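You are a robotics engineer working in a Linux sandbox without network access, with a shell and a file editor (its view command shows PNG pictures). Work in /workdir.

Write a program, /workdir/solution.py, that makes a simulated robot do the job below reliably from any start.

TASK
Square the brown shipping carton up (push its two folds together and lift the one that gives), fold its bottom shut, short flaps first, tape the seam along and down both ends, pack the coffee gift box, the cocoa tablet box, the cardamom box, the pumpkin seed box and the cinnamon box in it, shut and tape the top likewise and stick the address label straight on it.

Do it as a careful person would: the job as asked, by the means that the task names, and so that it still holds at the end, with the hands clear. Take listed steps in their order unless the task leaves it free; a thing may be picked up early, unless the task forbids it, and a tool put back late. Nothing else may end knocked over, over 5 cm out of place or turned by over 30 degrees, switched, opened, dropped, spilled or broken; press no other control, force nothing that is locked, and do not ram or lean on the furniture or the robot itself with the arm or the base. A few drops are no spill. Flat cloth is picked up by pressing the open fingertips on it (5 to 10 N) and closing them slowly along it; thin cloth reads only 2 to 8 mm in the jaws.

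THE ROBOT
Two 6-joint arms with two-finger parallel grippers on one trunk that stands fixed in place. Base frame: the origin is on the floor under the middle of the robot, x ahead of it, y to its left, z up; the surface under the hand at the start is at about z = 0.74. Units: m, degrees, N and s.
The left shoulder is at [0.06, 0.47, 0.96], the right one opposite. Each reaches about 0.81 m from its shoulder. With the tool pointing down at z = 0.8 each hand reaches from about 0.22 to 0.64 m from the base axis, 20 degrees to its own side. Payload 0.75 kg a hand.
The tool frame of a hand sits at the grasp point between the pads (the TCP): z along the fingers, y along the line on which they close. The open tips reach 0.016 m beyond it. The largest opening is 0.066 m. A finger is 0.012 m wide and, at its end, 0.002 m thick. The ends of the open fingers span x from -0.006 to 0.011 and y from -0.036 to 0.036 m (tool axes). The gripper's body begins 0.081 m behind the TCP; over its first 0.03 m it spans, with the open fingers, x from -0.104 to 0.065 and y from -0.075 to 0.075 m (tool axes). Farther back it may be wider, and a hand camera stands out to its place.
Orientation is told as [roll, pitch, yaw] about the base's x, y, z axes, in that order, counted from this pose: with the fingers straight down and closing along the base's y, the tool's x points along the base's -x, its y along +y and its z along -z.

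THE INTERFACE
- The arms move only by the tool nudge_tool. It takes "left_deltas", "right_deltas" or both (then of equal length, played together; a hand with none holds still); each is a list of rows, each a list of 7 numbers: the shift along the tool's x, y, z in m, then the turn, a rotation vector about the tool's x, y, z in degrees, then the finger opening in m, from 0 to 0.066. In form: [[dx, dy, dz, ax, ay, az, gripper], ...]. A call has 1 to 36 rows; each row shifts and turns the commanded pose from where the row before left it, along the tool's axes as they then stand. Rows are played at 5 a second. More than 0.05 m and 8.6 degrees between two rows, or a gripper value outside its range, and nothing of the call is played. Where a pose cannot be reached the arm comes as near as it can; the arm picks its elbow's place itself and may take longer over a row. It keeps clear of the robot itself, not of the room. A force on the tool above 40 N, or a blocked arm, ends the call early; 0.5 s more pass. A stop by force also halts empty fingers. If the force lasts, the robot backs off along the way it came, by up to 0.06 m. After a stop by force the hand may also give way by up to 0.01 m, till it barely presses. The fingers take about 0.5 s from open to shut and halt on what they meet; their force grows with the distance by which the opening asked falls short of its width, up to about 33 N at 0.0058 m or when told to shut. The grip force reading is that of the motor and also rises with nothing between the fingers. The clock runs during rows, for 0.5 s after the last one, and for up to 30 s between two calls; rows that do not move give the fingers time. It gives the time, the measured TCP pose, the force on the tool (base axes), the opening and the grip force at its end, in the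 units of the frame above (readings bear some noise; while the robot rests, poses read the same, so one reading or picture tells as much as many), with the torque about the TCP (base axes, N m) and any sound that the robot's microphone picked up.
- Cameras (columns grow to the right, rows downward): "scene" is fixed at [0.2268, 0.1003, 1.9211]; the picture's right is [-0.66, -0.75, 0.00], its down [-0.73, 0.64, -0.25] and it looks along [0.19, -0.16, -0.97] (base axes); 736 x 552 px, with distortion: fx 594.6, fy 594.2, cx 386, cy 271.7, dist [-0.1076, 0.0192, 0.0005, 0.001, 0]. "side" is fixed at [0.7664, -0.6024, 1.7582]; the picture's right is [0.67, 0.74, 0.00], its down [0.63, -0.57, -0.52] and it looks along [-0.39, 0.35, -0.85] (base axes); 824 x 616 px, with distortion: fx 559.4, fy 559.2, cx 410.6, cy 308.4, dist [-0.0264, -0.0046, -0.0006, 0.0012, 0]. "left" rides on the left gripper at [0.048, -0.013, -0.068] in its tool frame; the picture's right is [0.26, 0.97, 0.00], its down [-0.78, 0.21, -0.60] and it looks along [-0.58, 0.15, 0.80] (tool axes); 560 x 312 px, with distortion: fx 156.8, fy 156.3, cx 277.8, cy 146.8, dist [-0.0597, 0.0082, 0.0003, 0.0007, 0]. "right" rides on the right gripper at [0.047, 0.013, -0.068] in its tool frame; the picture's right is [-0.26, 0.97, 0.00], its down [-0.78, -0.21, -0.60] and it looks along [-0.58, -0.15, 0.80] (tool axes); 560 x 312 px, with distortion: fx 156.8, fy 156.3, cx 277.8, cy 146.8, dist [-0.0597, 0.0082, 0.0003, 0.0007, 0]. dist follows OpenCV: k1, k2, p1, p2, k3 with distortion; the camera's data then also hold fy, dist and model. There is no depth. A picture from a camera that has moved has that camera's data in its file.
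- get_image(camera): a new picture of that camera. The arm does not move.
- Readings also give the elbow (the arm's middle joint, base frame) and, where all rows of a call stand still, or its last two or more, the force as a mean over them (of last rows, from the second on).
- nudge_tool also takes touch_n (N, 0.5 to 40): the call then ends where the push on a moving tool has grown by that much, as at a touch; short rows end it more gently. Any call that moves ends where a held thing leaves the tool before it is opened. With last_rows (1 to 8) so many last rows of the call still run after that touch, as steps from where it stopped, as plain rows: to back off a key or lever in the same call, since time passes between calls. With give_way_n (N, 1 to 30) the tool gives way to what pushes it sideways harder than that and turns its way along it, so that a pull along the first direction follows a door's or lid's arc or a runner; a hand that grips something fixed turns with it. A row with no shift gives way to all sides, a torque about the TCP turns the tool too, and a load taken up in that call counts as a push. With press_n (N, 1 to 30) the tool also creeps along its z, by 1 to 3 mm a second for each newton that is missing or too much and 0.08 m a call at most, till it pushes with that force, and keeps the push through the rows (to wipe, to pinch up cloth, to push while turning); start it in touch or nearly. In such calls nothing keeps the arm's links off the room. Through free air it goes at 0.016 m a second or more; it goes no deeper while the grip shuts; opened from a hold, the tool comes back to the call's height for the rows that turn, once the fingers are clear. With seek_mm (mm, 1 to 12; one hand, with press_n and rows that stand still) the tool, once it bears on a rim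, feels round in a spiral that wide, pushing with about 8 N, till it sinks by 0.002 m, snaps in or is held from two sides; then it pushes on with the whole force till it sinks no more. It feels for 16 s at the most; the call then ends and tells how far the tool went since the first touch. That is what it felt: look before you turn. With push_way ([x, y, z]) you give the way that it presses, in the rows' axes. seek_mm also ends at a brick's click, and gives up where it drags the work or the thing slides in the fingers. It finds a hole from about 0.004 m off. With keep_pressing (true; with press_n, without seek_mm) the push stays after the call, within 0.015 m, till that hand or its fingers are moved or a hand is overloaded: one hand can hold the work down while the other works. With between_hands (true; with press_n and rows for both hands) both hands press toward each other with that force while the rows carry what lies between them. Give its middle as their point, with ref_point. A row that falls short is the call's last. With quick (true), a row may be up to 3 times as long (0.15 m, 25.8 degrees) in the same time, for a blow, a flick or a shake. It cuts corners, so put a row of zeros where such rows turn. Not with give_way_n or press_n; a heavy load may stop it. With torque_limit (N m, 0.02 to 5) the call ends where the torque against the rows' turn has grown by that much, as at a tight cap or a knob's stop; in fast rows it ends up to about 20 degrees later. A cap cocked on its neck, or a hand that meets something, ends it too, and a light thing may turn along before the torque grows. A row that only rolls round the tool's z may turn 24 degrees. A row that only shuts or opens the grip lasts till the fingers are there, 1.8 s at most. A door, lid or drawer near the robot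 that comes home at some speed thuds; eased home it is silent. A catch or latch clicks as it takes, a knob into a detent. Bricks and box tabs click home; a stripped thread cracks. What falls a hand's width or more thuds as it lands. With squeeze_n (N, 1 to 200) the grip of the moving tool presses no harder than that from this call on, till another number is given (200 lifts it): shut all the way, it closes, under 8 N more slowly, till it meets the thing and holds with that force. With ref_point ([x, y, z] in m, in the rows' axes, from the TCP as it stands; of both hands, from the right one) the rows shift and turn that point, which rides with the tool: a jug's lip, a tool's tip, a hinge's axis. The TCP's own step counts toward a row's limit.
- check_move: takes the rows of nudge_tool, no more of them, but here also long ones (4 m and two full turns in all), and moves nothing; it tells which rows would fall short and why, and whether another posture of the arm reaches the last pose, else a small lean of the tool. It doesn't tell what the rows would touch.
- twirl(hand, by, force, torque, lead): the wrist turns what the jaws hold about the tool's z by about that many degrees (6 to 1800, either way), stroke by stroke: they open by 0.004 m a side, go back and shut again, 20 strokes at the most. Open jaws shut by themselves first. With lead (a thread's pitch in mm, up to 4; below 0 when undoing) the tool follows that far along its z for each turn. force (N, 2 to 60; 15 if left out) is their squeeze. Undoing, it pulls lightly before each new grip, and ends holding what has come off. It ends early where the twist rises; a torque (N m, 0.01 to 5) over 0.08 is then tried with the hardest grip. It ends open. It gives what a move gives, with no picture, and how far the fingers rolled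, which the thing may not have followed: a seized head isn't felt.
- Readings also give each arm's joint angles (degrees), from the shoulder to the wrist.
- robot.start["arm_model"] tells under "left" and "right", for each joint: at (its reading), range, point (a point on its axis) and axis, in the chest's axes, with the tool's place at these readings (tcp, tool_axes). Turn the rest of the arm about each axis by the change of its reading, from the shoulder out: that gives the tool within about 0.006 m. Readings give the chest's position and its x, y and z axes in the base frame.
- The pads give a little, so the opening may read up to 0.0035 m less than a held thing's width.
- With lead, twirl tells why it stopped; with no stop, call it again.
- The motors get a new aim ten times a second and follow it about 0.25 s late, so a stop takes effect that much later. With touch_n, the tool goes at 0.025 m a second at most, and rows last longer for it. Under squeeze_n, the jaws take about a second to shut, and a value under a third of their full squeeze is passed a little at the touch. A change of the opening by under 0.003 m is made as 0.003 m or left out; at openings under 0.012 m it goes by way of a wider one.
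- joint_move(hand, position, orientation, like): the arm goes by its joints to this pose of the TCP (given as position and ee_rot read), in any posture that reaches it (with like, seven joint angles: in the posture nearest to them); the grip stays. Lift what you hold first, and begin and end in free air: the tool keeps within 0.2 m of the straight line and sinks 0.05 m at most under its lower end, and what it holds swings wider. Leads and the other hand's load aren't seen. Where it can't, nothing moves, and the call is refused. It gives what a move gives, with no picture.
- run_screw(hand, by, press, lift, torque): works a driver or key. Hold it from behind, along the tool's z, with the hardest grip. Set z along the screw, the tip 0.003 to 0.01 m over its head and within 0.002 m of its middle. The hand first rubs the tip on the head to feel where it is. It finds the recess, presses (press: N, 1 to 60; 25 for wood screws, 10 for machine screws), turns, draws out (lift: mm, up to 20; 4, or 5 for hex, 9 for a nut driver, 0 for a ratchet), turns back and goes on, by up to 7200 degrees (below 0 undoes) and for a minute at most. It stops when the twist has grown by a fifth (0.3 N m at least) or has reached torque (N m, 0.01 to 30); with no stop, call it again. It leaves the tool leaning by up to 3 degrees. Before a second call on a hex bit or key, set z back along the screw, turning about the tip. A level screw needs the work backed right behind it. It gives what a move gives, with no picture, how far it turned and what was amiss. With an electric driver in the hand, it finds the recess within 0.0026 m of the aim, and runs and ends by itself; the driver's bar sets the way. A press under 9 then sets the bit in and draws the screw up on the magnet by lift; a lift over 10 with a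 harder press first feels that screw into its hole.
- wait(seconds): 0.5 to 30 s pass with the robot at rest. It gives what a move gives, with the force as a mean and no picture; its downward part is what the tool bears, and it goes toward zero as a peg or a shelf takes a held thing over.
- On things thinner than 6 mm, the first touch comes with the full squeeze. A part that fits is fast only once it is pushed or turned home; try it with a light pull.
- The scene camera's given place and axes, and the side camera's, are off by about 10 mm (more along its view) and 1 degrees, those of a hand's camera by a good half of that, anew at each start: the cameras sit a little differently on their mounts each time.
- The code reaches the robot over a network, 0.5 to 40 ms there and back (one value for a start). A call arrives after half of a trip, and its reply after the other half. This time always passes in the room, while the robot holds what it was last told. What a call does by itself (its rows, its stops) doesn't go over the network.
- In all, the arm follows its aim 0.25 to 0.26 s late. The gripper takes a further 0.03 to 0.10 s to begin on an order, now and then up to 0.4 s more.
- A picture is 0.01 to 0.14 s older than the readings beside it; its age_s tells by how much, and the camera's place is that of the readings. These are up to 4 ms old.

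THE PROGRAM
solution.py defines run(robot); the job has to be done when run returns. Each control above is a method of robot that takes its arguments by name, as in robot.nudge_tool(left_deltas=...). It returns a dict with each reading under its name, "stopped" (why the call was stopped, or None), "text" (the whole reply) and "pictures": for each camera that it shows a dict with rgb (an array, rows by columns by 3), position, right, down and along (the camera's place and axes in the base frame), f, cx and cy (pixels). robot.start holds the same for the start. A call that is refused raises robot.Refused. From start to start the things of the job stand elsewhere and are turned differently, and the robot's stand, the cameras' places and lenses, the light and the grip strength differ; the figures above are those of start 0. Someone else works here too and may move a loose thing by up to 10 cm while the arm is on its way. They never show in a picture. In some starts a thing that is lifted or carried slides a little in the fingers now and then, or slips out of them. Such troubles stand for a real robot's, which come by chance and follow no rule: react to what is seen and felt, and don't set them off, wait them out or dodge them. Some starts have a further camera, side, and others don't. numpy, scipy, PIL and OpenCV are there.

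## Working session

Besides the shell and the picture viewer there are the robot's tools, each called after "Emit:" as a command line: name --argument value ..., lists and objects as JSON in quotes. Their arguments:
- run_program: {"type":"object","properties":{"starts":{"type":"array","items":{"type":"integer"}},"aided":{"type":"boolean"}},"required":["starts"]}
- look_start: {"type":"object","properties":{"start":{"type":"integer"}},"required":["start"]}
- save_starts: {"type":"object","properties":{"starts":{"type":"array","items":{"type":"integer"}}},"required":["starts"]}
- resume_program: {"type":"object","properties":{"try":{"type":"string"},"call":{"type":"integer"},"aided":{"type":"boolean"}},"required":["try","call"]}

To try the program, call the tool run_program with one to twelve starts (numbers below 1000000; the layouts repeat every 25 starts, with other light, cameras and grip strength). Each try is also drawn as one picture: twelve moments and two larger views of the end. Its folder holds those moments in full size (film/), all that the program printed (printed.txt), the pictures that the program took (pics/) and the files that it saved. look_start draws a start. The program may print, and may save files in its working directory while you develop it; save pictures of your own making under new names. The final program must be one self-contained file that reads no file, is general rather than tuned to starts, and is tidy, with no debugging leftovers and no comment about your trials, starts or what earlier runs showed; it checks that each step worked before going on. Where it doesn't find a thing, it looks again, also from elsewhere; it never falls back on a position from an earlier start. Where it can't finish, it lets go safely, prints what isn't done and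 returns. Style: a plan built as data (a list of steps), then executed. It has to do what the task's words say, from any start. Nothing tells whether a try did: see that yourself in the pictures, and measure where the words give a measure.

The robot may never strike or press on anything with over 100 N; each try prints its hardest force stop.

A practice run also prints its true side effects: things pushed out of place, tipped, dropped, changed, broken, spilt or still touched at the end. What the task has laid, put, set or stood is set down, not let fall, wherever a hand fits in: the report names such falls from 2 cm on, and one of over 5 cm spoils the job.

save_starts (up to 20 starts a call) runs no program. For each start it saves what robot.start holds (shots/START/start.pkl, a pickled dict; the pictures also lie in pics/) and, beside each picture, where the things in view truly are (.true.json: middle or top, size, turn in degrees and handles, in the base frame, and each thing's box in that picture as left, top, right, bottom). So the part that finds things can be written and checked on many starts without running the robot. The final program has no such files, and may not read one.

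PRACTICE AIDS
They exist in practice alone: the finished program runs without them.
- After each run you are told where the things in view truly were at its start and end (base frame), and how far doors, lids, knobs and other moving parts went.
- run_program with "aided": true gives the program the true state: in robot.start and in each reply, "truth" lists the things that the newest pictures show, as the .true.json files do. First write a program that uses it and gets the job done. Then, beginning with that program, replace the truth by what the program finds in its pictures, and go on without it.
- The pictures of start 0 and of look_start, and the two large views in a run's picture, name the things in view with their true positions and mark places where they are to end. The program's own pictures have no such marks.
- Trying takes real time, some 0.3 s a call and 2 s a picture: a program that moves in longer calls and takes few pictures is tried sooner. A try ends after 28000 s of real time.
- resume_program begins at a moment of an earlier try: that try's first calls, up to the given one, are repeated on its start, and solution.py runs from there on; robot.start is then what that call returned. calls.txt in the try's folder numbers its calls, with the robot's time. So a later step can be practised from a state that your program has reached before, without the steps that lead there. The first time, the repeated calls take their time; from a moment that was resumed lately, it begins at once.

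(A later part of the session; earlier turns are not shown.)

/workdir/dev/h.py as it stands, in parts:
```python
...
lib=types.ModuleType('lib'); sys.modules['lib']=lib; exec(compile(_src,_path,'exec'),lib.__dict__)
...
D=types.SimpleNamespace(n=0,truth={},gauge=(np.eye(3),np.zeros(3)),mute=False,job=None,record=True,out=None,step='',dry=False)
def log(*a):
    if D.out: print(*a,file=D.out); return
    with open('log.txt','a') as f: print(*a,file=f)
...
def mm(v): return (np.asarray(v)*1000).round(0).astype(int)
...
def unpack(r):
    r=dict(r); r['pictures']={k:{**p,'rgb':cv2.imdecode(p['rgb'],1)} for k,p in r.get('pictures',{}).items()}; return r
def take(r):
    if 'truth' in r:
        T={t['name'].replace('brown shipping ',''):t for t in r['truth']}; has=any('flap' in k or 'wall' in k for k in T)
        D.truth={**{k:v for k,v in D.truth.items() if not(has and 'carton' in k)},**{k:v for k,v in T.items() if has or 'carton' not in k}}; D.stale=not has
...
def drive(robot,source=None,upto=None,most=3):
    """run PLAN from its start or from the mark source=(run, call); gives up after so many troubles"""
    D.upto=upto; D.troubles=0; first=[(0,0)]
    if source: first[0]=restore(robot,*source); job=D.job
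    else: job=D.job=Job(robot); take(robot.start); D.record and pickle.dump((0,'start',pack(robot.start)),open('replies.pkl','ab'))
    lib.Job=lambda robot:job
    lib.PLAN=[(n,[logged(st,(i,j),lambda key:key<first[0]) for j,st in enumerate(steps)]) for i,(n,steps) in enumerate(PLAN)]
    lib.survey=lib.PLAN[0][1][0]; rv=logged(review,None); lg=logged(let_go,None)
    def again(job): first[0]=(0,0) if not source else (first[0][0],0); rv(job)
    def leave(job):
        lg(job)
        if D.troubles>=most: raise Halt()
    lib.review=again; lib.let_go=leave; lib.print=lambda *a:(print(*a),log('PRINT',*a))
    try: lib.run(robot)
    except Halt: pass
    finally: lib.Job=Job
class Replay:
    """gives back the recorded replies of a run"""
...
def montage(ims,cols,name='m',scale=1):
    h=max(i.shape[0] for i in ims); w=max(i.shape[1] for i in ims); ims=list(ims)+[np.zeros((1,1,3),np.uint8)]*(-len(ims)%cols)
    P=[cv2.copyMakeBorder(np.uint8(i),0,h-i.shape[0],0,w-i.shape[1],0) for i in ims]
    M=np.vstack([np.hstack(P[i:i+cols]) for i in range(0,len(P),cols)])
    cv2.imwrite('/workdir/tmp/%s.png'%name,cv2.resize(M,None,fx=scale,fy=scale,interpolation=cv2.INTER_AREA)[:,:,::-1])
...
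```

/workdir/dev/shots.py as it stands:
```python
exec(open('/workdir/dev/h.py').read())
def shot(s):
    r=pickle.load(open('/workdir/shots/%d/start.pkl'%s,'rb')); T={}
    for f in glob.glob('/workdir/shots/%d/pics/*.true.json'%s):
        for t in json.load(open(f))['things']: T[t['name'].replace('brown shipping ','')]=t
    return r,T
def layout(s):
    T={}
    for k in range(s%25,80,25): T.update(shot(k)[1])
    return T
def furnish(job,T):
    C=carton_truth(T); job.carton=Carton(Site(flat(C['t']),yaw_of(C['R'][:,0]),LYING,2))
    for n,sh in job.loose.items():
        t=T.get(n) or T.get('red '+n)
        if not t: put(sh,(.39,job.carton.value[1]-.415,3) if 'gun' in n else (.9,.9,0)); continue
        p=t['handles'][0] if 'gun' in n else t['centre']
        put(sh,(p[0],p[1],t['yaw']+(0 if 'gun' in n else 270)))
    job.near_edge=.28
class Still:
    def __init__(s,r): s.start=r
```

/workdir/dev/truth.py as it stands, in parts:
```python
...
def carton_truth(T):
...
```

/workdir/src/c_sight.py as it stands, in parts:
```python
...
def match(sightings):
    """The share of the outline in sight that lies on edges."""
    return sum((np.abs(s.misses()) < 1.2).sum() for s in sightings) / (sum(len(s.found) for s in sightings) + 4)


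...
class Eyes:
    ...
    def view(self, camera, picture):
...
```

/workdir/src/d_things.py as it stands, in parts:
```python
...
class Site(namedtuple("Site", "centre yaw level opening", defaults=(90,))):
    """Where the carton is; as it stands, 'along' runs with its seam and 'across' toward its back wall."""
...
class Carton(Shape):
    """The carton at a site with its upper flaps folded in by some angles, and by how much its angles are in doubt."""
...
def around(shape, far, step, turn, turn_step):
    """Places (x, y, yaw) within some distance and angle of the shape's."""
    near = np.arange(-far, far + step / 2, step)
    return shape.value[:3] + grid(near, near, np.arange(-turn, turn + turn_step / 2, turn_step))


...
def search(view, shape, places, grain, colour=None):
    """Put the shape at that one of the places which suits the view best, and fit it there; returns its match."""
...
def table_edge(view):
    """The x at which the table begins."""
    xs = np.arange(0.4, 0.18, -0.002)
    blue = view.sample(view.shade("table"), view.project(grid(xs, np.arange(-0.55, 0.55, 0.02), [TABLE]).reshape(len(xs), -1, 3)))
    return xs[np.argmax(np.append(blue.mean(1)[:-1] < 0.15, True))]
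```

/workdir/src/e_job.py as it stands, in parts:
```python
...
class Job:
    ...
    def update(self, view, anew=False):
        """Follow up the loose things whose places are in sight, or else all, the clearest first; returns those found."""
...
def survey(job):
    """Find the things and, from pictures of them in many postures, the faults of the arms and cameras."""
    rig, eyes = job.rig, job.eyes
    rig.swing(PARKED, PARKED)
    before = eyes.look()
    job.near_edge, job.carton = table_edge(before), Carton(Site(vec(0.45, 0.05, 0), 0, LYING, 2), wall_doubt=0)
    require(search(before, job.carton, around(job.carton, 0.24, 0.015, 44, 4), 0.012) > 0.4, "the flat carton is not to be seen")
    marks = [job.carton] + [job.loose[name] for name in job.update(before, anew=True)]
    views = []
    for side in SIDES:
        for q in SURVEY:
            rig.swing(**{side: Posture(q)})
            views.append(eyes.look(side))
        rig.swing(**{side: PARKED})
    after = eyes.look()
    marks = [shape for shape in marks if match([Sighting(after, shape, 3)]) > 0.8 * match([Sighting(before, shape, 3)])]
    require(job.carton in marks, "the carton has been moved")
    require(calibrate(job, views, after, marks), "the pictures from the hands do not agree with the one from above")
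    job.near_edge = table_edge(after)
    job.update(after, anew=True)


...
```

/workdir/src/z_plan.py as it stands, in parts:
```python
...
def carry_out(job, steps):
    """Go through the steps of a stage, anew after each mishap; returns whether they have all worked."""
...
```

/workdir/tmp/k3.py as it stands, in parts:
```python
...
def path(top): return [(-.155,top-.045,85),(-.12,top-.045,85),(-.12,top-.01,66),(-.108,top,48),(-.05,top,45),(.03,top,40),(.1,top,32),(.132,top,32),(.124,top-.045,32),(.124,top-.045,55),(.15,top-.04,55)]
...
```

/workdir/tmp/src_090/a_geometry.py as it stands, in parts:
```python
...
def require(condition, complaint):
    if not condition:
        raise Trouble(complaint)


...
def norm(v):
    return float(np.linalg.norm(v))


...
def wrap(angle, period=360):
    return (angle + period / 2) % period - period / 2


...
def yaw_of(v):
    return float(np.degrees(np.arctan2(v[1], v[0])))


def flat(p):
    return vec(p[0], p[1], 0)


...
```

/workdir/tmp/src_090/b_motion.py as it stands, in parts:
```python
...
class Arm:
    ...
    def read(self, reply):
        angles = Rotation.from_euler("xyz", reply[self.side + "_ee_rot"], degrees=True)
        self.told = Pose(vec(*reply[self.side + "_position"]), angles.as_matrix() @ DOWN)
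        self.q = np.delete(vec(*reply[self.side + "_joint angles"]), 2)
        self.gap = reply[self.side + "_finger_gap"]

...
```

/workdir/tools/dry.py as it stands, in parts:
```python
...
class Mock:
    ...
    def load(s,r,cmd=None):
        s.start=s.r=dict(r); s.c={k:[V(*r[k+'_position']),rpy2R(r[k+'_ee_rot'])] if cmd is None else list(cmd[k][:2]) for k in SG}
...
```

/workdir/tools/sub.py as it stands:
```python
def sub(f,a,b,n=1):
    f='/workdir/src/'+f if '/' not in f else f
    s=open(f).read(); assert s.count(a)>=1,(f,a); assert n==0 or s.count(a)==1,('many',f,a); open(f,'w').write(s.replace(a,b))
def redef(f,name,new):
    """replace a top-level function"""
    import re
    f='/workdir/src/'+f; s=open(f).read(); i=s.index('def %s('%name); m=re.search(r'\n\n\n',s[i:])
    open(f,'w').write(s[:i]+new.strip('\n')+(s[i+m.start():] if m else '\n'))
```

```bash
cd /workdir; cat > tmp/ff.py <<'EOF'
import warnings; warnings.simplefilter('ignore')
exec(open('/workdir/dev/shots.py').read())
D.record=False; D.out=open(os.devnull,'w')
for s in map(int,sys.argv[1:]):
    r,T=shot(s); T=layout(s); job=D.job=Job(Still(r)); V=job.eyes.view('scene',r['pictures']['scene']); t0=time.time()
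    job.near_edge,job.carton=table_edge(V),Carton(Site(vec(0.45,0.05,0),0,LYING,2),wall_doubt=0)
    m=search(V,job.carton,around(job.carton,.24,.015,44,4),.012); F=job.update(V,anew=True)
    C=carton_truth(T); d=job.carton.centre-flat(C['t']); o=[]
    for n,sh in job.loose.items():
        t=T.get(n) or T.get('red '+n)
        if n not in F: o.append(n[:4]+':-')
        elif t:
            p=vec(*(t['handles'][0] if 'gun' in n else t['centre'])); e=norm((sh.centre-flat(p)-d))
            if e>.02: o.append('%s:BAD%.0f'%(n[:4],e*1000))
    print(s,'%.2f'%m,mm(d[:2]),'%.1f'%wrap(job.carton.yaw-yaw_of(C['R'][:,0])),*o,'%.0fs'%(time.time()-t0))
EOF
(python tmp/ff.py $(seq 0 2 38) > tmp/a.txt & python tmp/ff.py $(seq 1 2 39) > tmp/b.txt; wait); paste -d'|' tmp/a.txt tmp/b.txt
cat > solution.py <<'EOF'
exec(open('/workdir/dev/h.py').read())
def run(robot): drive(robot)
EOF
```

```text
0 0.50 [ -1 -65] -0.1 tape:- addr:BAD62 coff:BAD61 card:BAD59 pump:BAD208 cinn:- coco:- 10s|1 0.55 [-18 -24] 0.6 coco:- 7s
2 0.61 [ 20 -13] -0.7 addr:- coff:- coco:- 6s|3 0.83 [-13  21] 0.2 tape:- coff:- card:- pump:- coco:- 5s
4 0.83 [12 12] 0.1 tape:- coco:- 8s|5 0.70 [ -3 -14] 0.1 coco:BAD30 4s
6 0.62 [ 5 -1] 0.6 card:- coco:- 3s|7 0.91 [-13  -5] 0.8 tape:- 6s
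8 0.86 [27 -6] 0.2 tape:- card:- coco:- 4s|9 0.94 [ 5 20] -0.5 coff:- card:- coco:- 3s
10 0.85 [ 7 -9] -0.8 tape:- card:- pump:- 6s|11 0.54 [-7 25] 1.4 coff:- 6s
12 0.95 [-4  9] -0.3 tape:- addr:- card:- pump:- coco:- 5s|13 0.54 [33 60] -1.0 tape:- addr:BAD74 coff:- card:- pump:BAD75 cinn:BAD75 coco:BAD75 10s
14 0.99 [  0 -10] 0.2 coff:- card:BAD227 pump:- coco:- 5s|15 0.76 [ -7 -28] -1.2 addr:- coff:- card:- pump:- coco:- 6s
16 0.53 [-7 26] 1.0 tape:- cinn:- coco:- 6s|17 0.78 [-6  1] 0.2 card:- pump:- coco:- 3s
18 0.96 [4 2] -0.8 addr:- card:- 3s|19 0.98 [24 28] -0.4 tape:- coff:- card:- pump:BAD142 cinn:- 5s
20 0.93 [-2 46] 0.0 addr:- coff:- pump:- coco:- 9s|21 0.85 [-10 -18] 0.1 tape:- addr:- card:- coco:- 10s
22 0.96 [ -1 -23] -0.2 card:- 3s|23 0.89 [-5 10] 1.5 coff:- 5s
24 0.72 [ -3 -31] -1.3 tape:- coff:- card:- pump:- cinn:BAD23 coco:- 5s|25 0.71 [10 17] -0.0 coff:- card:- 4s
26 0.04 [  2 -51] 3.9 addr:BAD62 coff:- card:BAD59 pump:BAD60 cinn:BAD63 coco:BAD61 5s|27 0.89 [-10  17] 0.5 tape:- addr:- card:- pump:- 8s
28 0.82 [ -5 -14] 0.0 coff:- card:- coco:- 5s|29 0.86 [ 22 -20] -1.3 tape:- addr:- coff:BAD33 card:- coco:- 6s
30 0.94 [18  0] 0.8 5s|31 0.68 [-14 -11] -0.3 tape:- card:- pump:- coco:- 5s
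32 0.70 [ -5 -32] 1.1 card:- coco:- 5s|33 0.17 [  10 -163] 4.3 tape:- addr:BAD165 coff:BAD171 card:- pump:BAD153 cinn:BAD154 coco:- 5s
34 0.98 [20 25] -0.1 coff:- 4s|35 0.88 [31 -3] 0.8 coff:- 3s
36 0.58 [14  7] 0.3 coff:- card:- pump:- coco:- 8s|37 0.95 [ -8 -28] -0.4 pump:- coco:- 6s
38 0.71 [13 32] -0.4 tape:- addr:BAD57 coff:- card:- pump:- cinn:- coco:BAD61 9s|39 0.77 [-9 15] 0.6 tape:- addr:- pump:- coco:- 6s
```

```bash
cd /workdir; cat > tmp/ff.py <<'EOF'
import warnings; warnings.simplefilter('ignore')
exec(open('/workdir/dev/shots.py').read())
D.record=False; D.out=open(os.devnull,'w')
def first(d):
    f=open(d+'/replies.pkl','rb'); o=[]
    try:
        for _ in range(7): o.append(pickle.load(f))
    except Exception: pass
    return o
seen_=set(); runs=[]
for d in sorted(glob.glob('/workdir/runs/*'),reverse=True):
    s=int(d.split('start')[-1]) if 'start' in d else None
    if s in seen_ or not os.path.exists(d+'/replies.pkl'): continue
    o=first(d)
    if o and o[0][0]==0 and any(k=='get_image' and 'scene' in r['pictures'] for n,k,r in o): seen_.add(s); runs.append((s,d))
for s,d in sorted(runs)[int(sys.argv[1])::2]:
    o=first(d); job=D.job=Job(Still(unpack(o[0][2]))); D.truth={}
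    for n,k,r in o:
        take(r)
        if 'left_position' in r:
            for a in job.rig.arms.values(): a.read(r)
        if k=='get_image': V=job.eyes.view('scene',unpack(r)['pictures']['scene']); break
    T=D.truth; t0=time.time()
    job.near_edge,job.carton=table_edge(V),Carton(Site(vec(0.45,0.05,0),0,LYING,2),wall_doubt=0)
    m=search(V,job.carton,around(job.carton,.24,.015,44,4),.012); F=job.update(V,anew=True)
    C=carton_truth(T); d=job.carton.centre-flat(C['t']); o=[]
    for n,sh in job.loose.items():
        t=T.get(n) or T.get('red '+n)
        if n not in F: o.append(n[:4]+':-')
        elif t:
            p=vec(*(t['handles'][0] if 'gun' in n else t['centre'])); e=norm((sh.centre-flat(p)-d))
            if e>.025: o.append('%s:BAD%.0f'%(n[:4],e*1000))
    print(s,'%.2f'%m,mm(d[:2]),'%.1f'%wrap(job.carton.yaw-yaw_of(C['R'][:,0])),*o,'%.0fs'%(time.time()-t0))
EOF
(python tmp/ff.py 0 > tmp/a.txt & python tmp/ff.py 1 > tmp/b.txt; wait); paste -d'|' tmp/a.txt tmp/b.txt
```

```text
3 0.78 [-13  21] 0.1 5s|4 0.90 [12 12] -0.4 5s
5 0.62 [ -5 -14] -0.8 4s|7 0.86 [-10  -6] 0.1 3s
11 0.54 [-7 25] 1.4 9s|13 0.91 [  8 -10] -0.9 8s
19 0.98 [24 28] -0.7 2s|22 0.86 [ -2 -22] -0.8 3s
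24 0.65 [ -4 -32] -1.1 6s|
```

```bash
cd /workdir; cat > tmp/e.py <<'EOF'
exec(open('/workdir/tools/sub.py').read())
sub('e_job.py','''    require(search(before, job.carton, around(job.carton, 0.24, 0.015, 44, 4), 0.012) > 0.4, "the flat carton is not to be seen")
''','''    search(before, job.carton, around(job.carton, 0.24, 0.015, 44, 4), 0.012)
    require(match(fit([(before, job.carton)], [job.carton, eyes.scene], (8, 4, 3))) > 0.5, "the flat carton is not to be seen")
''')
EOF
python tmp/e.py
```

```text
(no output)
```

Emit:
run_program --starts '[4,24,22,11]' --aided true

```text
start 4: the program crashed; ended at 0 s after 0 calls; force stops 0; side effects: none; picture: runs/093_start4/film.png
truly, at the start (base frame, m): coffee gift box middle [0.336, 0.305, 0.76], turned -80.0 degrees; brown shipping carton inside top [0.326, 0.098, 0.828], turned -66.0 degrees; cocoa tablet box middle [0.325, 0.413, 0.758], turned -176.0 degrees; cardamom box middle [0.34, 0.523, 0.755], turned 69.0 degrees; pumpkin seed box middle [0.53, -0.422, 0.756], turned -112.0 degrees; cinnamon box middle [0.395, -0.424, 0.754], turned -87.0 degrees; address label middle [0.6, 0.354, 0.815], turned -110.0 degrees; brown shipping carton left top flap middle [0.435, 0.185, 0.749], turned to 0.0 degrees (shut 90.0, open 0.0); brown shipping carton left wall middle [0.353, 0.148, 0.749], turned to 2.0 degrees (shut 90.0, open 0.0); brown shipping carton front top flap middle [0.453, 0.154, 0.742], turned to 0.0 degrees (shut 90.0, open 0.0); brown shipping carton left bottom flap middle [0.271, 0.112, 0.749], turned to 0.0 degrees (shut 90.0, open 0.0); brown shipping carton back bottom flap middle [0.35, -0.077, 0.752], turned to 0.0 degrees (shut 90.0, open 0.0); brown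 shipping carton right bottom flap middle [0.367, -0.108, 0.745], turned to -0.0 degrees (shut 90.0, open 0.0); brown shipping carton front bottom flap middle [0.281, 0.078, 0.742], turned to 0.0 degrees (shut 90.0, open 0.0); brown shipping carton back wall middle [0.436, -0.039, 0.752], turned to 178.0 degrees (shut 90.0, open 0.0); label feeder middle [0.624, 0.345, 0.777], turned -110.0 degrees
truly, at the end (base frame, m): coffee gift box middle [0.336, 0.305, 0.76], turned -80.0 degrees; brown shipping carton inside top [0.326, 0.098, 0.828], turned -66.0 degrees; cocoa tablet box middle [0.325, 0.413, 0.758], turned -176.0 degrees; cardamom box middle [0.34, 0.523, 0.755], turned 69.0 degrees; pumpkin seed box middle [0.53, -0.422, 0.756], turned -112.0 degrees; cinnamon box middle [0.395, -0.424, 0.754], turned -87.0 degrees; address label middle [0.6, 0.354, 0.815], turned -110.0 degrees; brown shipping carton left top flap middle [0.435, 0.185, 0.749], turned to 0.0 degrees (shut 90.0, open 0.0); brown shipping carton left wall middle [0.353, 0.148, 0.749], turned to 2.0 degrees (shut 90.0, open 0.0); brown shipping carton front top flap middle [0.453, 0.154, 0.742], turned to 0.0 degrees (shut 90.0, open 0.0); brown shipping carton left bottom flap middle [0.271, 0.112, 0.749], turned to 0.0 degrees (shut 90.0, open 0.0); brown shipping carton back bottom flap middle [0.35, -0.077, 0.752], turned to 0.0 degrees (shut 90.0, open 0.0); brown shipping carton right bottom flap middle [0.367, -0.108, 0.745], turned to -0.0 degrees (shut 90.0, open 0.0); brown shipping carton front bottom flap middle [0.281, 0.078, 0.742], turned to 0.0 degrees (shut 90.0, open 0.0); brown shipping carton back wall middle [0.436, -0.039, 0.752], turned to 178.0 degrees (shut 90.0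, open 0.0); label feeder middle [0.624, 0.345, 0.777], turned -110.0 degrees
truly, parts that move: brown shipping carton left top flap turns from 90 (shut) to 0 (open) degrees: 0 at the start, 0 to 0 on the way, 0 at the end; brown shipping carton left wall turns from 90 (shut) to 0 (open) degrees: 2 at the start, 2 to 2 on the way, 2 at the end; brown shipping carton front top flap turns from 90 (shut) to 0 (open) degrees: 0 at the start, 0 to 0 on the way, 0 at the end; brown shipping carton left bottom flap turns from 90 (shut) to 0 (open) degrees: 0 at the start, 0 to 0 on the way, 0 at the end; brown shipping carton back bottom flap turns from 90 (shut) to 0 (open) degrees: 0 at the start, 0 to 0 on the way, 0 at the end; brown shipping carton right bottom flap turns from 90 (shut) to 0 (open) degrees: -0 at the start, -0 to -0 on the way, -0 at the end; brown shipping carton front bottom flap turns from 90 (shut) to 0 (open) degrees: 0 at the start, 0 to 0 on the way, 0 at the end; brown shipping carton back wall turns from 90 (shut) to 0 (open) degrees: 178 at the start, 178 to 178 on the way, 178 at the end
Trouble: Can't pickle <class 'lib.Job'>: it's not the same object as lib.Job
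Traceback (most recent call last):
  File "/workdir/runs/093_start4/lib.py", line 1865, in carry_out
    step(job)
    ~~~~^^^^^
  File "<string>", line 85, in go
  File "<string>", line 51, in mark
_pickle.PicklingError: Can't pickle <class 'lib.Job'>: it's not the same object as lib.Job

During handling of the above exception, another exception occurred:

Traceback (most recent call last):
  File "solution.py", line 2, in run
    def run(robot): drive(robot)
                    ~~~~~^^^^^^^
  File "<string>", line 107, in drive
  File "/workdir/runs/093_start4/lib.py", line 1876, in run
    if not carry_out(job, steps):
           ~~~~~~~~~^^^^^^^^^^^^
  File "/workdir/runs/093_start4/lib.py", line 1869, in carry_out
    let_go(job)
    ~~~~~~^^^^^
  File "<string>", line 104, in leave
  File "<string>", line 85, in go
  File "<string>", line 51, in mark
_pickle.PicklingError: Can't pickle <class 'lib.Job'>: it's not the same object as lib.Job

start 24: the program crashed; ended at 0 s after 0 calls; force stops 0; side effects: none; picture: runs/093_start24/film.png
truly, at the start (base frame, m): brown shipping carton middle [0.47, 0.165, 0.742], turned -90.0 degrees; coffee gift box middle [0.361, 0.523, 0.76], turned 86.0 degrees; brown shipping carton inside top [0.425, 0.165, 0.828], turned -90.0 degrees; cocoa tablet box middle [0.346, 0.417, 0.758], turned 104.0 degrees; cardamom box middle [0.471, 0.377, 0.755], turned 26.0 degrees; pumpkin seed box middle [0.446, -0.381, 0.756], turned -139.0 degrees; cinnamon box middle [0.549, -0.369, 0.754], turned -143.0 degrees; address label middle [0.58, 0.41, 0.815], turned -90.0 degrees; brown shipping carton back bottom flap middle [0.376, -0.005, 0.752], turned to 0.0 degrees (shut 90.0, open 0.0); brown shipping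 carton back wall middle [0.47, -0.005, 0.752], turned to 178.0 degrees (shut 90.0, open 0.0); brown shipping carton left bottom flap middle [0.38, 0.2, 0.749], turned to 0.0 degrees (shut 90.0, open 0.0); brown shipping carton front bottom flap middle [0.376, 0.165, 0.742], turned to 0.0 degrees (shut 90.0, open 0.0); brown shipping carton back top flap middle [0.564, -0.005, 0.752], turned to 0.0 degrees (shut 90.0, open 0.0); red tape gun middle [0.479, -0.228, 0.769], turned 5.0 degrees; brown shipping carton left wall middle [0.47, 0.2, 0.749], turned to 2.0 degrees (shut 90.0, open 0.0); label feeder middle [0.606, 0.41, 0.777], turned -90.0 degrees
truly, at the end (base frame, m): brown shipping carton middle [0.47, 0.165, 0.742], turned -90.0 degrees; coffee gift box middle [0.361, 0.523, 0.76], turned 86.0 degrees; brown shipping carton inside top [0.425, 0.165, 0.828], turned -90.0 degrees; cocoa tablet box middle [0.346, 0.417, 0.758], turned 104.0 degrees; cardamom box middle [0.471, 0.377, 0.755], turned 26.0 degrees; pumpkin seed box middle [0.446, -0.381, 0.756], turned -139.0 degrees; cinnamon box middle [0.549, -0.369, 0.754], turned -143.0 degrees; address label middle [0.58, 0.41, 0.815], turned -90.0 degrees; brown shipping carton back bottom flap middle [0.376, -0.005, 0.752], turned to 0.0 degrees (shut 90.0, open 0.0); brown shipping carton back wall middle [0.47, -0.005, 0.752], turned to 178.0 degrees (shut 90.0, open 0.0); brown shipping carton left bottom flap middle [0.38, 0.2, 0.749], turned to 0.0 degrees (shut 90.0, open 0.0); brown shipping carton front bottom flap middle [0.376, 0.165, 0.742], turned to 0.0 degrees (shut 90.0, open 0.0); brown shipping carton back top flap middle [0.564, -0.005, 0.752], turned to 0.0 degrees (shut 90.0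, open 0.0); red tape gun middle [0.479, -0.228, 0.769], turned 5.0 degrees; brown shipping carton left wall middle [0.47, 0.2, 0.749], turned to 2.0 degrees (shut 90.0, open 0.0); label feeder middle [0.606, 0.41, 0.777], turned -90.0 degrees
truly, parts that move: brown shipping carton back bottom flap turns from 90 (shut) to 0 (open) degrees: 0 at the start, 0 to 0 on the way, 0 at the end; brown shipping carton back wall turns from 90 (shut) to 0 (open) degrees: 178 at the start, 178 to 178 on the way, 178 at the end; brown shipping carton left bottom flap turns from 90 (shut) to 0 (open) degrees: 0 at the start, 0 to 0 on the way, 0 at the end; brown shipping carton front bottom flap turns from 90 (shut) to 0 (open) degrees: 0 at the start, 0 to 0 on the way, 0 at the end; brown shipping carton back top flap turns from 90 (shut) to 0 (open) degrees: 0 at the start, 0 to 0 on the way, 0 at the end; brown shipping carton left wall turns from 90 (shut) to 0 (open) degrees: 2 at the start, 2 to 2 on the way, 2 at the end
Trouble: Can't pickle <class 'lib.Job'>: it's not the same object as lib.Job
Traceback (most recent call last):
  File "/workdir/runs/093_start24/lib.py", line 1865, in carry_out
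    step(job)
    ~~~~^^^^^
  File "<string>", line 85, in go
  File "<string>", line 51, in mark
_pickle.PicklingError: Can't pickle <class 'lib.Job'>: it's not the same object as lib.Job

During handling of the above exception, another exception occurred:

Traceback (most recent call last):
  File "solution.py", line 2, in run
    def run(robot): drive(robot)
                    ~~~~~^^^^^^^
  File "<string>", line 107, in drive
  File "/workdir/runs/093_start24/lib.py", line 1876, in run
    if not carry_out(job, steps):
           ~~~~~~~~~^^^^^^^^^^^^
  File "/workdir/runs/093_start24/lib.py", line 1869, in carry_out
    let_go(job)
    ~~~~~~^^^^^
  File "<string>", line 104, in leave
  File "<string>", line 85, in go
  File "<string>", line 51, in mark
_pickle.PicklingError: Can't pickle <class 'lib.Job'>: it's not the same object as lib.Job

start 22: the program crashed; ended at 0 s after 0 calls; force stops 0; side effects: none; picture: runs/093_start22/film.png
truly, at the start (base frame, m): coffee gift box middle [0.415, 0.305, 0.76], turned -90.0 degrees; brown shipping carton inside top [0.439, 0.142, 0.828], turned -93.0 degrees; cocoa tablet box middle [0.412, 0.396, 0.758], turned 133.0 degrees; cardamom box middle [0.419, 0.507, 0.755], turned -29.0 degrees; pumpkin seed box middle [0.523, -0.485, 0.756], turned -141.0 degrees; cinnamon box middle [0.602, -0.386, 0.754], turned -100.0 degrees; address label middle [0.568, 0.369, 0.815], turned -81.0 degrees; brown shipping carton back bottom flap middle [0.382, -0.025, 0.752], turned to 0.0 degrees (shut 90.0, open 0.0); brown shipping carton right bottom flap middle [0.384, -0.06, 0.745], turned to -0.0 degrees (shut 90.0, open 0.0); brown shipping carton back wall middle [0.475, -0.03, 0.752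], turned to 178.0 degrees (shut 90.0, open 0.0); brown shipping carton right wall middle [0.474, -0.065, 0.745], turned to 2.0 degrees (shut 90.0, open 0.0); brown shipping carton front bottom flap middle [0.39, 0.145, 0.742], turned to 0.0 degrees (shut 90.0, open 0.0); brown shipping carton back top flap middle [0.569, -0.034, 0.752], turned to 0.0 degrees (shut 90.0, open 0.0); brown shipping carton right top flap middle [0.563, -0.069, 0.745], turned to -0.0 degrees (shut 90.0, open 0.0); brown shipping carton left bottom flap middle [0.395, 0.179, 0.749], turned to 0.0 degrees (shut 90.0, open 0.0); label feeder middle [0.594, 0.373, 0.777], turned -81.0 degrees
truly, at the end (base frame, m): coffee gift box middle [0.415, 0.305, 0.76], turned -90.0 degrees; brown shipping carton inside top [0.439, 0.142, 0.828], turned -93.0 degrees; cocoa tablet box middle [0.412, 0.396, 0.758], turned 133.0 degrees; cardamom box middle [0.419, 0.507, 0.755], turned -29.0 degrees; pumpkin seed box middle [0.523, -0.485, 0.756], turned -141.0 degrees; cinnamon box middle [0.602, -0.386, 0.754], turned -100.0 degrees; address label middle [0.568, 0.369, 0.815], turned -81.0 degrees; brown shipping carton back bottom flap middle [0.382, -0.025, 0.752], turned to 0.0 degrees (shut 90.0, open 0.0); brown shipping carton right bottom flap middle [0.384, -0.06, 0.745], turned to -0.0 degrees (shut 90.0, open 0.0); brown shipping carton back wall middle [0.475, -0.03, 0.752], turned to 178.0 degrees (shut 90.0, open 0.0); brown shipping carton right wall middle [0.474, -0.065, 0.745], turned to 2.0 degrees (shut 90.0, open 0.0); brown shipping carton front bottom flap middle [0.39, 0.145, 0.742], turned to 0.0 degrees (shut 90.0, open 0.0); brown shipping carton back top flap middle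 [0.569, -0.034, 0.752], turned to 0.0 degrees (shut 90.0, open 0.0); brown shipping carton right top flap middle [0.563, -0.069, 0.745], turned to -0.0 degrees (shut 90.0, open 0.0); brown shipping carton left bottom flap middle [0.395, 0.179, 0.749], turned to 0.0 degrees (shut 90.0, open 0.0); label feeder middle [0.594, 0.373, 0.777], turned -81.0 degrees
truly, parts that move: brown shipping carton back bottom flap turns from 90 (shut) to 0 (open) degrees: 0 at the start, 0 to 0 on the way, 0 at the end; brown shipping carton right bottom flap turns from 90 (shut) to 0 (open) degrees: -0 at the start, -0 to -0 on the way, -0 at the end; brown shipping carton back wall turns from 90 (shut) to 0 (open) degrees: 178 at the start, 178 to 178 on the way, 178 at the end; brown shipping carton right wall turns from 90 (shut) to 0 (open) degrees: 2 at the start, 2 to 2 on the way, 2 at the end; brown shipping carton front bottom flap turns from 90 (shut) to 0 (open) degrees: 0 at the start, 0 to 0 on the way, 0 at the end; brown shipping carton back top flap turns from 90 (shut) to 0 (open) degrees: 0 at the start, 0 to 0 on the way, 0 at the end; brown shipping carton right top flap turns from 90 (shut) to 0 (open) degrees: -0 at the start, -0 to -0 on the way, -0 at the end; brown shipping carton left bottom flap turns from 90 (shut) to 0 (open) degrees: 0 at the start, 0 to 0 on the way, 0 at the end
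Trouble: Can't pickle <class 'lib.Job'>: it's not the same object as lib.Job
Traceback (most recent call last):
  File "/workdir/runs/093_start22/lib.py", line 1865, in carry_out
    step(job)
    ~~~~^^^^^
  File "<string>", line 85, in go
  File "<string>", line 51, in mark
_pickle.PicklingError: Can't pickle <class 'lib.Job'>: it's not the same object as lib.Job

During handling of the above exception, another exception occurred:

Traceback (most recent call last):
  File "solution.py", line 2, in run
    def run(robot): drive(robot)
                    ~~~~~^^^^^^^
  File "<string>", line 107, in drive
  File "/workdir/runs/093_start22/lib.py", line 1876, in run
    if not carry_out(job, steps):
           ~~~~~~~~~^^^^^^^^^^^^
  File "/workdir/runs/093_start22/lib.py", line 1869, in carry_out
    let_go(job)
    ~~~~~~^^^^^
  File "<string>", line 104, in leave
  File "<string>", line 85, in go
  File "<string>", line 51, in mark
_pickle.PicklingError: Can't pickle <class 'lib.Job'>: it's not the same object as lib.Job

start 11: the program crashed; ended at 0 s after 0 calls; force stops 0; side effects: none; picture: runs/093_start11/film.png
truly, at the start (base frame, m): coffee gift box middle [0.41, 0.563, 0.76], turned 61.0 degrees; brown shipping carton inside top [0.303, 0.176, 0.828], turned -88.0 degrees; cocoa tablet box middle [0.394, 0.373, 0.758], turned -125.0 degrees; cardamom box middle [0.296, 0.504, 0.755], turned -51.0 degrees; pumpkin seed box middle [0.347, -0.315, 0.756], turned 26.0 degrees; cinnamon box middle [0.487, -0.362, 0.754], turned -65.0 degrees; address label middle [0.62, 0.387, 0.815], turned -88.0 degrees; brown shipping carton left wall middle [0.346, 0.212, 0.749], turned to 2.0 degrees (shut 90.0, open 0.0); brown shipping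 carton left top flap middle [0.436, 0.216, 0.749], turned to 0.0 degrees (shut 90.0, open 0.0); brown shipping carton left bottom flap middle [0.256, 0.209, 0.749], turned to 0.0 degrees (shut 90.0, open 0.0); brown shipping carton front top flap middle [0.441, 0.181, 0.742], turned to 0.0 degrees (shut 90.0, open 0.0); brown shipping carton front bottom flap middle [0.254, 0.174, 0.742], turned to 0.0 degrees (shut 90.0, open 0.0); label feeder middle [0.646, 0.388, 0.777], turned -88.0 degrees; red tape gun middle [0.458, -0.19, 0.769], turned 0.0 degrees
truly, at the end (base frame, m): coffee gift box middle [0.41, 0.563, 0.76], turned 61.0 degrees; brown shipping carton inside top [0.303, 0.176, 0.828], turned -88.0 degrees; cocoa tablet box middle [0.394, 0.373, 0.758], turned -125.0 degrees; cardamom box middle [0.296, 0.504, 0.755], turned -51.0 degrees; pumpkin seed box middle [0.347, -0.315, 0.756], turned 26.0 degrees; cinnamon box middle [0.487, -0.362, 0.754], turned -65.0 degrees; address label middle [0.62, 0.387, 0.815], turned -88.0 degrees; brown shipping carton left wall middle [0.346, 0.212, 0.749], turned to 2.0 degrees (shut 90.0, open 0.0); brown shipping carton left top flap middle [0.436, 0.216, 0.749], turned to 0.0 degrees (shut 90.0, open 0.0); brown shipping carton left bottom flap middle [0.256, 0.209, 0.749], turned to 0.0 degrees (shut 90.0, open 0.0); brown shipping carton front top flap middle [0.441, 0.181, 0.742], turned to 0.0 degrees (shut 90.0, open 0.0); brown shipping carton front bottom flap middle [0.254, 0.174, 0.742], turned to 0.0 degrees (shut 90.0, open 0.0); label feeder middle [0.646, 0.388, 0.777], turned -88.0 degrees; red tape gun middle [0.458, -0.19, 0.769], turned 0.0 degrees
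truly, parts that move: brown shipping carton left wall turns from 90 (shut) to 0 (open) degrees: 2 at the start, 2 to 2 on the way, 2 at the end; brown shipping carton left top flap turns from 90 (shut) to 0 (open) degrees: 0 at the start, 0 to 0 on the way, 0 at the end; brown shipping carton left bottom flap turns from 90 (shut) to 0 (open) degrees: 0 at the start, 0 to 0 on the way, 0 at the end; brown shipping carton front top flap turns from 90 (shut) to 0 (open) degrees: 0 at the start, 0 to 0 on the way, 0 at the end; brown shipping carton front bottom flap turns from 90 (shut) to 0 (open) degrees: 0 at the start, 0 to 0 on the way, 0 at the end
Trouble: Can't pickle <class 'lib.Job'>: it's not the same object as lib.Job
Traceback (most recent call last):
  File "/workdir/runs/093_start11/lib.py", line 1865, in carry_out
    step(job)
    ~~~~^^^^^
  File "<string>", line 85, in go
  File "<string>", line 51, in mark
_pickle.PicklingError: Can't pickle <class 'lib.Job'>: it's not the same object as lib.Job

During handling of the above exception, another exception occurred:

Traceback (most recent call last):
  File "solution.py", line 2, in run
    def run(robot): drive(robot)
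                    ~~~~~^^^^^^^
  File "<string>", line 107, in drive
  File "/workdir/runs/093_start11/lib.py", line 1876, in run
    if not carry_out(job, steps):
           ~~~~~~~~~^^^^^^^^^^^^
  File "/workdir/runs/093_start11/lib.py", line 1869, in carry_out
    let_go(job)
    ~~~~~~^^^^^
  File "<string>", line 104, in leave
  File "<string>", line 85, in go
  File "<string>", line 51, in mark
_pickle.PicklingError: Can't pickle <class 'lib.Job'>: it's not the same object as lib.Job
```

```bash
cd /workdir; cat > tmp/e.py <<'EOF'
exec(open('/workdir/tools/sub.py').read())
f='/workdir/dev/h.py'
sub(f,"    lib.Job=lambda robot:job\n","")
sub(f,"""    try: lib.run(robot)
    except Halt: pass
    finally: lib.Job=Job
""","""    try: log('PRINT','The carton is done' if all(carry_out(job,steps) for _,steps in lib.PLAN) else 'Not done')
    except Halt: pass
""")
EOF
python tmp/e.py; mkdir -p tmp/rt; cd tmp/rt; rm -f *; cat > ../t.py <<'EOF'
exec(open('/workdir/dev/h.py').read())
R=Replay('090_start4'); D.record=True
drive(R,upto='survey')
EOF
timeout 200 python ../t.py 2>&1 | cut -c1-220 | tail -20; ls
```

```text
MARK 0 survey
  confirm 4 tape scene 0.00
  confirm 4 addr scene 0.00
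  confirm 4 coff scene 0.00
  confirm 4 card scene 0.00
  confirm 4 pump scene 0.00
  confirm 4 cinn scene 0.00
  confirm 4 coco scene 0.00
  gauge [ 0 -1] 0.32 edge 0.216 tape [5 0] 1.1 addr [-1 -1] 0.2 coff [-1  0] -0.6 card [ 0 -2] -1.5 pump [-1  2] 0.7 cinn [0 2] 0.5 coco [0 1] -0.7
   left [ 1.3 -0.4  0.1 -4.8  0.3  2.3] [-2 -6 -2] [0.4 0.4] [0 1 0]
   right [ 0.3 -0.1  0.1 -0.  -1.7  0.7] [-4 -2  0] [-0.   0.5] [-11  -9  10]
done 11s 31 STALE th=2 o [366 115 742] yaw=24.1 tilt=0 lag [-2 -1  4] [-2  1  0]
MARK 31 end
lib.py
marks.pkl
replies.pkl
```

Emit:
run_program --starts '[4,24,22]' --aided true

```text
start 4: the program ran to its end; ended at 816 s after 359 calls; force stops 0; side effects: none; picture: runs/094_start4/film.png
truly, at the start (base frame, m): coffee gift box middle [0.336, 0.305, 0.76], turned -80.0 degrees; brown shipping carton inside top [0.326, 0.098, 0.828], turned -66.0 degrees; cocoa tablet box middle [0.325, 0.413, 0.758], turned -176.0 degrees; cardamom box middle [0.34, 0.523, 0.755], turned 69.0 degrees; pumpkin seed box middle [0.53, -0.422, 0.756], turned -112.0 degrees; cinnamon box middle [0.395, -0.424, 0.754], turned -87.0 degrees; address label middle [0.6, 0.354, 0.815], turned -110.0 degrees; brown shipping carton left top flap middle [0.435, 0.185, 0.749], turned to 0.0 degrees (shut 90.0, open 0.0); brown shipping carton left wall middle [0.353, 0.148, 0.749], turned to 2.0 degrees (shut 90.0, open 0.0); brown shipping carton front top flap middle [0.453, 0.154, 0.742], turned to 0.0 degrees (shut 90.0, open 0.0); brown shipping carton left bottom flap middle [0.271, 0.112, 0.749], turned to 0.0 degrees (shut 90.0, open 0.0); brown shipping carton back bottom flap middle [0.35, -0.077, 0.752], turned to 0.0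 degrees (shut 90.0, open 0.0); brown shipping carton right bottom flap middle [0.367, -0.108, 0.745], turned to -0.0 degrees (shut 90.0, open 0.0); brown shipping carton front bottom flap middle [0.281, 0.078, 0.742], turned to 0.0 degrees (shut 90.0, open 0.0); brown shipping carton back wall middle [0.436, -0.039, 0.752], turned to 178.0 degrees (shut 90.0, open 0.0); label feeder middle [0.624, 0.345, 0.777], turned -110.0 degrees
truly, at the end (base frame, m): brown shipping carton middle [0.41, -0.121, 0.876], turned -20.0 degrees; coffee gift box middle [0.336, 0.305, 0.76], turned -80.0 degrees; brown shipping carton inside top [0.44, -0.039, 0.921], turned -20.0 degrees; cocoa tablet box middle [0.325, 0.413, 0.758], turned -176.0 degrees; cardamom box middle [0.34, 0.523, 0.755], turned 69.0 degrees; pumpkin seed box middle [0.53, -0.423, 0.756], turned -112.0 degrees; cinnamon box middle [0.395, -0.424, 0.754], turned -87.0 degrees; address label middle [0.6, 0.354, 0.815], turned -110.0 degrees
truly, parts that move: brown shipping carton left top flap turns from 90 (shut) to 0 (open) degrees: 0 at the start, -1.3 to 0 on the way, -0.8 at the end; brown shipping carton left wall turns from 90 (shut) to 0 (open) degrees: 2 at the start, 2 to 135 on the way, 91.9 at the end; brown shipping carton front top flap turns from 90 (shut) to 0 (open) degrees: 0 at the start, 0 to 3.8 on the way, 0.5 at the end; brown shipping carton left bottom flap turns from 90 (shut) to 0 (open) degrees: 0 at the start, -1.3 to 172 on the way, 91.9 at the end; brown shipping carton back bottom flap turns from 90 (shut) to 0 (open) degrees: 0 at the start, -7.4 to 90.4 on the way, 90.3 at the end; brown shipping carton right bottom flap turns from 90 (shut) to 0 (open) degrees: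 -0 at the start, -0.2 to 172 on the way, 91.3 at the end; brown shipping carton front bottom flap turns from 90 (shut) to 0 (open) degrees: 0 at the start, -1.4 to 90.4 on the way, 90.2 at the end; brown shipping carton back wall turns from 90 (shut) to 0 (open) degrees: 178 at the start, 45 to 178 on the way, 88.1 at the end
Trouble: the tape does not run down both ends
Trouble: the tape does not run down both ends
Trouble: the tape does not run down both ends

start 24: the program ran to its end; ended at 835 s after 373 calls; force stops 0; side effects: none; picture: runs/094_start24/film.png
truly, at the start (base frame, m): brown shipping carton middle [0.47, 0.165, 0.742], turned -90.0 degrees; coffee gift box middle [0.361, 0.523, 0.76], turned 86.0 degrees; brown shipping carton inside top [0.425, 0.165, 0.828], turned -90.0 degrees; cocoa tablet box middle [0.346, 0.417, 0.758], turned 104.0 degrees; cardamom box middle [0.471, 0.377, 0.755], turned 26.0 degrees; pumpkin seed box middle [0.446, -0.381, 0.756], turned -139.0 degrees; cinnamon box middle [0.549, -0.369, 0.754], turned -143.0 degrees; address label middle [0.58, 0.41, 0.815], turned -90.0 degrees; brown shipping carton back bottom flap middle [0.376, -0.005, 0.752], turned to 0.0 degrees (shut 90.0, open 0.0); brown shipping carton back wall middle [0.47, -0.005, 0.752], turned to 178.0 degrees (shut 90.0, open 0.0); brown shipping carton left bottom flap middle [0.38, 0.2, 0.749], turned to 0.0 degrees (shut 90.0, open 0.0); brown shipping carton front bottom flap middle [0.376, 0.165, 0.742], turned to 0.0 degrees (shut 90.0, open 0.0); brown shipping carton back top flap middle [0.564, -0.005, 0.752], turned to 0.0 degrees (shut 90.0, open 0.0); red tape gun middle [0.479, -0.228, 0.769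], turned 5.0 degrees; brown shipping carton left wall middle [0.47, 0.2, 0.749], turned to 2.0 degrees (shut 90.0, open 0.0); label feeder middle [0.606, 0.41, 0.777], turned -90.0 degrees
truly, at the end (base frame, m): brown shipping carton middle [0.406, -0.106, 0.876], turned -21.0 degrees; coffee gift box middle [0.361, 0.523, 0.76], turned 86.0 degrees; brown shipping carton inside top [0.437, -0.025, 0.921], turned -21.0 degrees; cocoa tablet box middle [0.346, 0.417, 0.758], turned 104.0 degrees; cardamom box middle [0.471, 0.377, 0.755], turned 26.0 degrees; pumpkin seed box middle [0.446, -0.382, 0.756], turned -140.0 degrees; cinnamon box middle [0.531, -0.388, 0.754], turned -115.0 degrees; address label middle [0.58, 0.41, 0.815], turned -90.0 degrees
truly, parts that move: brown shipping carton back bottom flap turns from 90 (shut) to 0 (open) degrees: 0 at the start, -6.7 to 90.4 on the way, 90.3 at the end; brown shipping carton back wall turns from 90 (shut) to 0 (open) degrees: 178 at the start, 45 to 178 on the way, 88.1 at the end; brown shipping carton left bottom flap turns from 90 (shut) to 0 (open) degrees: 0 at the start, -1.4 to 172 on the way, 92 at the end; brown shipping carton front bottom flap turns from 90 (shut) to 0 (open) degrees: 0 at the start, -1.5 to 90.4 on the way, 90.1 at the end; brown shipping carton back top flap turns from 90 (shut) to 0 (open) degrees: 0 at the start, -0.1 to 2 on the way, 0.9 at the end; brown shipping carton left wall turns from 90 (shut) to 0 (open) degrees: 2 at the start, 2 to 135 on the way, 91.9 at the end; brown shipping carton left top flap turns from 90 (shut) to 0 (open) degrees: 0 at the start, -1.3 to 0 on the way, -0.8 at the end; brown shipping carton front top flap turns from 90 (shut) to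 0 (open) degrees: 0 at the start, -0.8 to 4 on the way, 0.8 at the end
Trouble: the tape does not run down both ends
Trouble: the tape does not run down both ends
Trouble: the tape does not run down both ends

start 22: the program ran to its end; ended at 787 s after 357 calls; force stops 0; side effects: enc gun on the floor; picture: runs/094_start22/film.png
truly, at the start (base frame, m): coffee gift box middle [0.415, 0.305, 0.76], turned -90.0 degrees; brown shipping carton inside top [0.439, 0.142, 0.828], turned -93.0 degrees; cocoa tablet box middle [0.412, 0.396, 0.758], turned 133.0 degrees; cardamom box middle [0.419, 0.507, 0.755], turned -29.0 degrees; pumpkin seed box middle [0.523, -0.485, 0.756], turned -141.0 degrees; cinnamon box middle [0.602, -0.386, 0.754], turned -100.0 degrees; address label middle [0.568, 0.369, 0.815], turned -81.0 degrees; brown shipping carton back bottom flap middle [0.382, -0.025, 0.752], turned to 0.0 degrees (shut 90.0, open 0.0); brown shipping carton right bottom flap middle [0.384, -0.06, 0.745], turned to -0.0 degrees (shut 90.0, open 0.0); brown shipping carton back wall middle [0.475, -0.03, 0.752], turned to 178.0 degrees (shut 90.0, open 0.0); brown shipping carton right wall middle [0.474, -0.065, 0.745], turned to 2.0 degrees (shut 90.0, open 0.0); brown shipping carton front bottom flap middle [0.39, 0.145, 0.742], turned to 0.0 degrees (shut 90.0, open 0.0); brown shipping carton back top flap middle [0.569, -0.034, 0.752], turned to 0.0 degrees (shut 90.0, open 0.0); brown shipping carton right top flap middle [0.563, -0.069, 0.745], turned to -0.0 degrees (shut 90.0, open 0.0); brown shipping carton left bottom flap middle [0.395, 0.179, 0.749], turned to 0.0 degrees (shut 90.0, open 0.0); label feeder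 middle [0.594, 0.373, 0.777], turned -81.0 degrees
truly, at the end (base frame, m): brown shipping carton middle [0.406, -0.132, 0.876], turned -19.0 degrees; coffee gift box middle [0.411, 0.323, 0.76], turned -77.0 degrees; brown shipping carton inside top [0.434, -0.05, 0.921], turned -19.0 degrees; cocoa tablet box middle [0.411, 0.398, 0.758], turned 131.0 degrees; cardamom box middle [0.419, 0.507, 0.755], turned -29.0 degrees; pumpkin seed box middle [0.523, -0.485, 0.756], turned -141.0 degrees; cinnamon box middle [0.602, -0.386, 0.754], turned -100.0 degrees; address label middle [0.568, 0.369, 0.815], turned -81.0 degrees
truly, parts that move: brown shipping carton back bottom flap turns from 90 (shut) to 0 (open) degrees: 0 at the start, -7.1 to 90.4 on the way, 90.3 at the end; brown shipping carton right bottom flap turns from 90 (shut) to 0 (open) degrees: -0 at the start, -0.5 to 172 on the way, 91.5 at the end; brown shipping carton back wall turns from 90 (shut) to 0 (open) degrees: 178 at the start, 45 to 178 on the way, 88.1 at the end; brown shipping carton right wall turns from 90 (shut) to 0 (open) degrees: 2 at the start, 2 to 135 on the way, 91.9 at the end; brown shipping carton front bottom flap turns from 90 (shut) to 0 (open) degrees: 0 at the start, -1.4 to 90.4 on the way, 90.2 at the end; brown shipping carton back top flap turns from 90 (shut) to 0 (open) degrees: 0 at the start, -0.3 to 1.7 on the way, 1.6 at the end; brown shipping carton right top flap turns from 90 (shut) to 0 (open) degrees: -0 at the start, -0 to 1 on the way, 0.7 at the end; brown shipping carton left bottom flap turns from 90 (shut) to 0 (open) degrees: 0 at the start, -0.6 to 172 on the way, 92.2 at the end
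Trouble: the tape does not run down both ends
Trouble: the tape does not run down both ends
Trouble: the tape has not been cut
While letting go: the right arm cannot follow the way to [ 0.42 -0.17  1.2 ]
```

```bash
cd /workdir; grep -h "orange\|^lid\|hands see" runs/094*/log.txt | cut -c1-150; cat > tmp/t.py <<'EOF'
exec(open('/workdir/dev/h.py').read())
ims=[]
for s in (4,24,22):
    F=sorted(glob.glob('runs/094_start%d/tape*.jpg'%s))[:3]
    ims+=[cv2.resize(cv2.imread(F[0])[100:412,100:660,::-1],(560,312))]+[cv2.imread(f)[:,:,::-1] for f in F[1:]]
montage(ims,3)
EOF
python tmp/t.py
```

```text
hands see [array([0.9, 4.6]), array([1.3, 1.8])] [np.float64(0.41), np.float64(0.93)]
lid 1 113 0.99963117
lid -1 110 0.99867404
   orange [0.79 0.77 0.76 0.74 0.7  0.66 0.6  0.52] 1.0
   orange [0.97 0.97 0.97 0.97 0.97 0.94] 0.75
   orange [0.11 0.26 0.18 0.18 0.17 0.14] 1.0
lid 1 105 0.9363997
lid -1 113 0.9972172
   orange [0.8  0.78 0.77 0.75 0.71 0.67 0.61 0.54] 1.0
   orange [0.92 0.91 0.95 0.94 0.94 0.93] 0.75
   orange [0.12 0.25 0.23 0.18 0.16 0.15] 1.0
lid 1 101 0.8876319
lid -1 109 0.99856627
hands see [array([3. , 5.7]), array([0.8, 1.3])] [np.float64(0.46), np.float64(0.87)]
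lid 1 88 0.9975437
lid -1 0 0
   orange [0.86 0.84 0.86 0.85 0.84 0.82 0.8  0.75] 1.0
   orange [1.01 0.96 0.99 0.98 0.99 0.99] 0.75
   orange [0.16 0.32 0.24 0.19 0.21 0.2 ] 0.92
lid 1 91 0.87334013
lid -1 9 0.91284084
   orange [0.85 0.85 0.86 0.83 0.83 0.81 0.8  0.75] 1.0
   orange [0.98 0.97 0.98 0.99 1.   0.95] 0.75
   orange [0.17 0.25 0.2  0.16 0.18 0.15] 0.92
lid 1 92 0.8724884
lid -1 12 0.97048604
   orange [0.87 0.82 0.86 0.85 0.84 0.82 0.8  0.77] 1.0
   orange [1.   0.99 0.97 0.93 0.96 0.95] 0.75
   orange [0.19 0.33 0.25 0.17 0.19 0.15] 0.88
hands see [array([1. , 3.9]), array([0.2, 0.4])] [np.float64(0.37), np.float64(0.5)]
lid 1 86 0.99395895
lid -1 51 0.98926413
   orange [0.83 0.82 0.82 0.83 0.82 0.79 0.77 0.75] 1.0
   orange [0.87 0.9  0.87 0.88 0.87 0.86] 1.0
   orange [0.06 0.27 0.16 0.19 0.25 0.23] 1.0
lid 1 70 0.98638105
lid -1 74 0.9892466
   orange [0.82 0.81 0.82 0.83 0.81 0.81 0.78 0.75] 1.0
   orange [0.9  0.9  0.87 0.86 0.84 0.86] 0.96
   orange [0.02 0.2  0.15 0.14 0.19 0.16] 1.0
lid 1 70 0.9814762
lid -1 64 0.9958421
   orange [0.83 0.82 0.82 0.82 0.82 0.8  0.79 0.76] 1.0
   orange [0.86 0.85 0.83 0.86 0.83 0.81] 1.0
   orange [0.1  0.24 0.15 0.12 0.18 0.13] 1.0
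```

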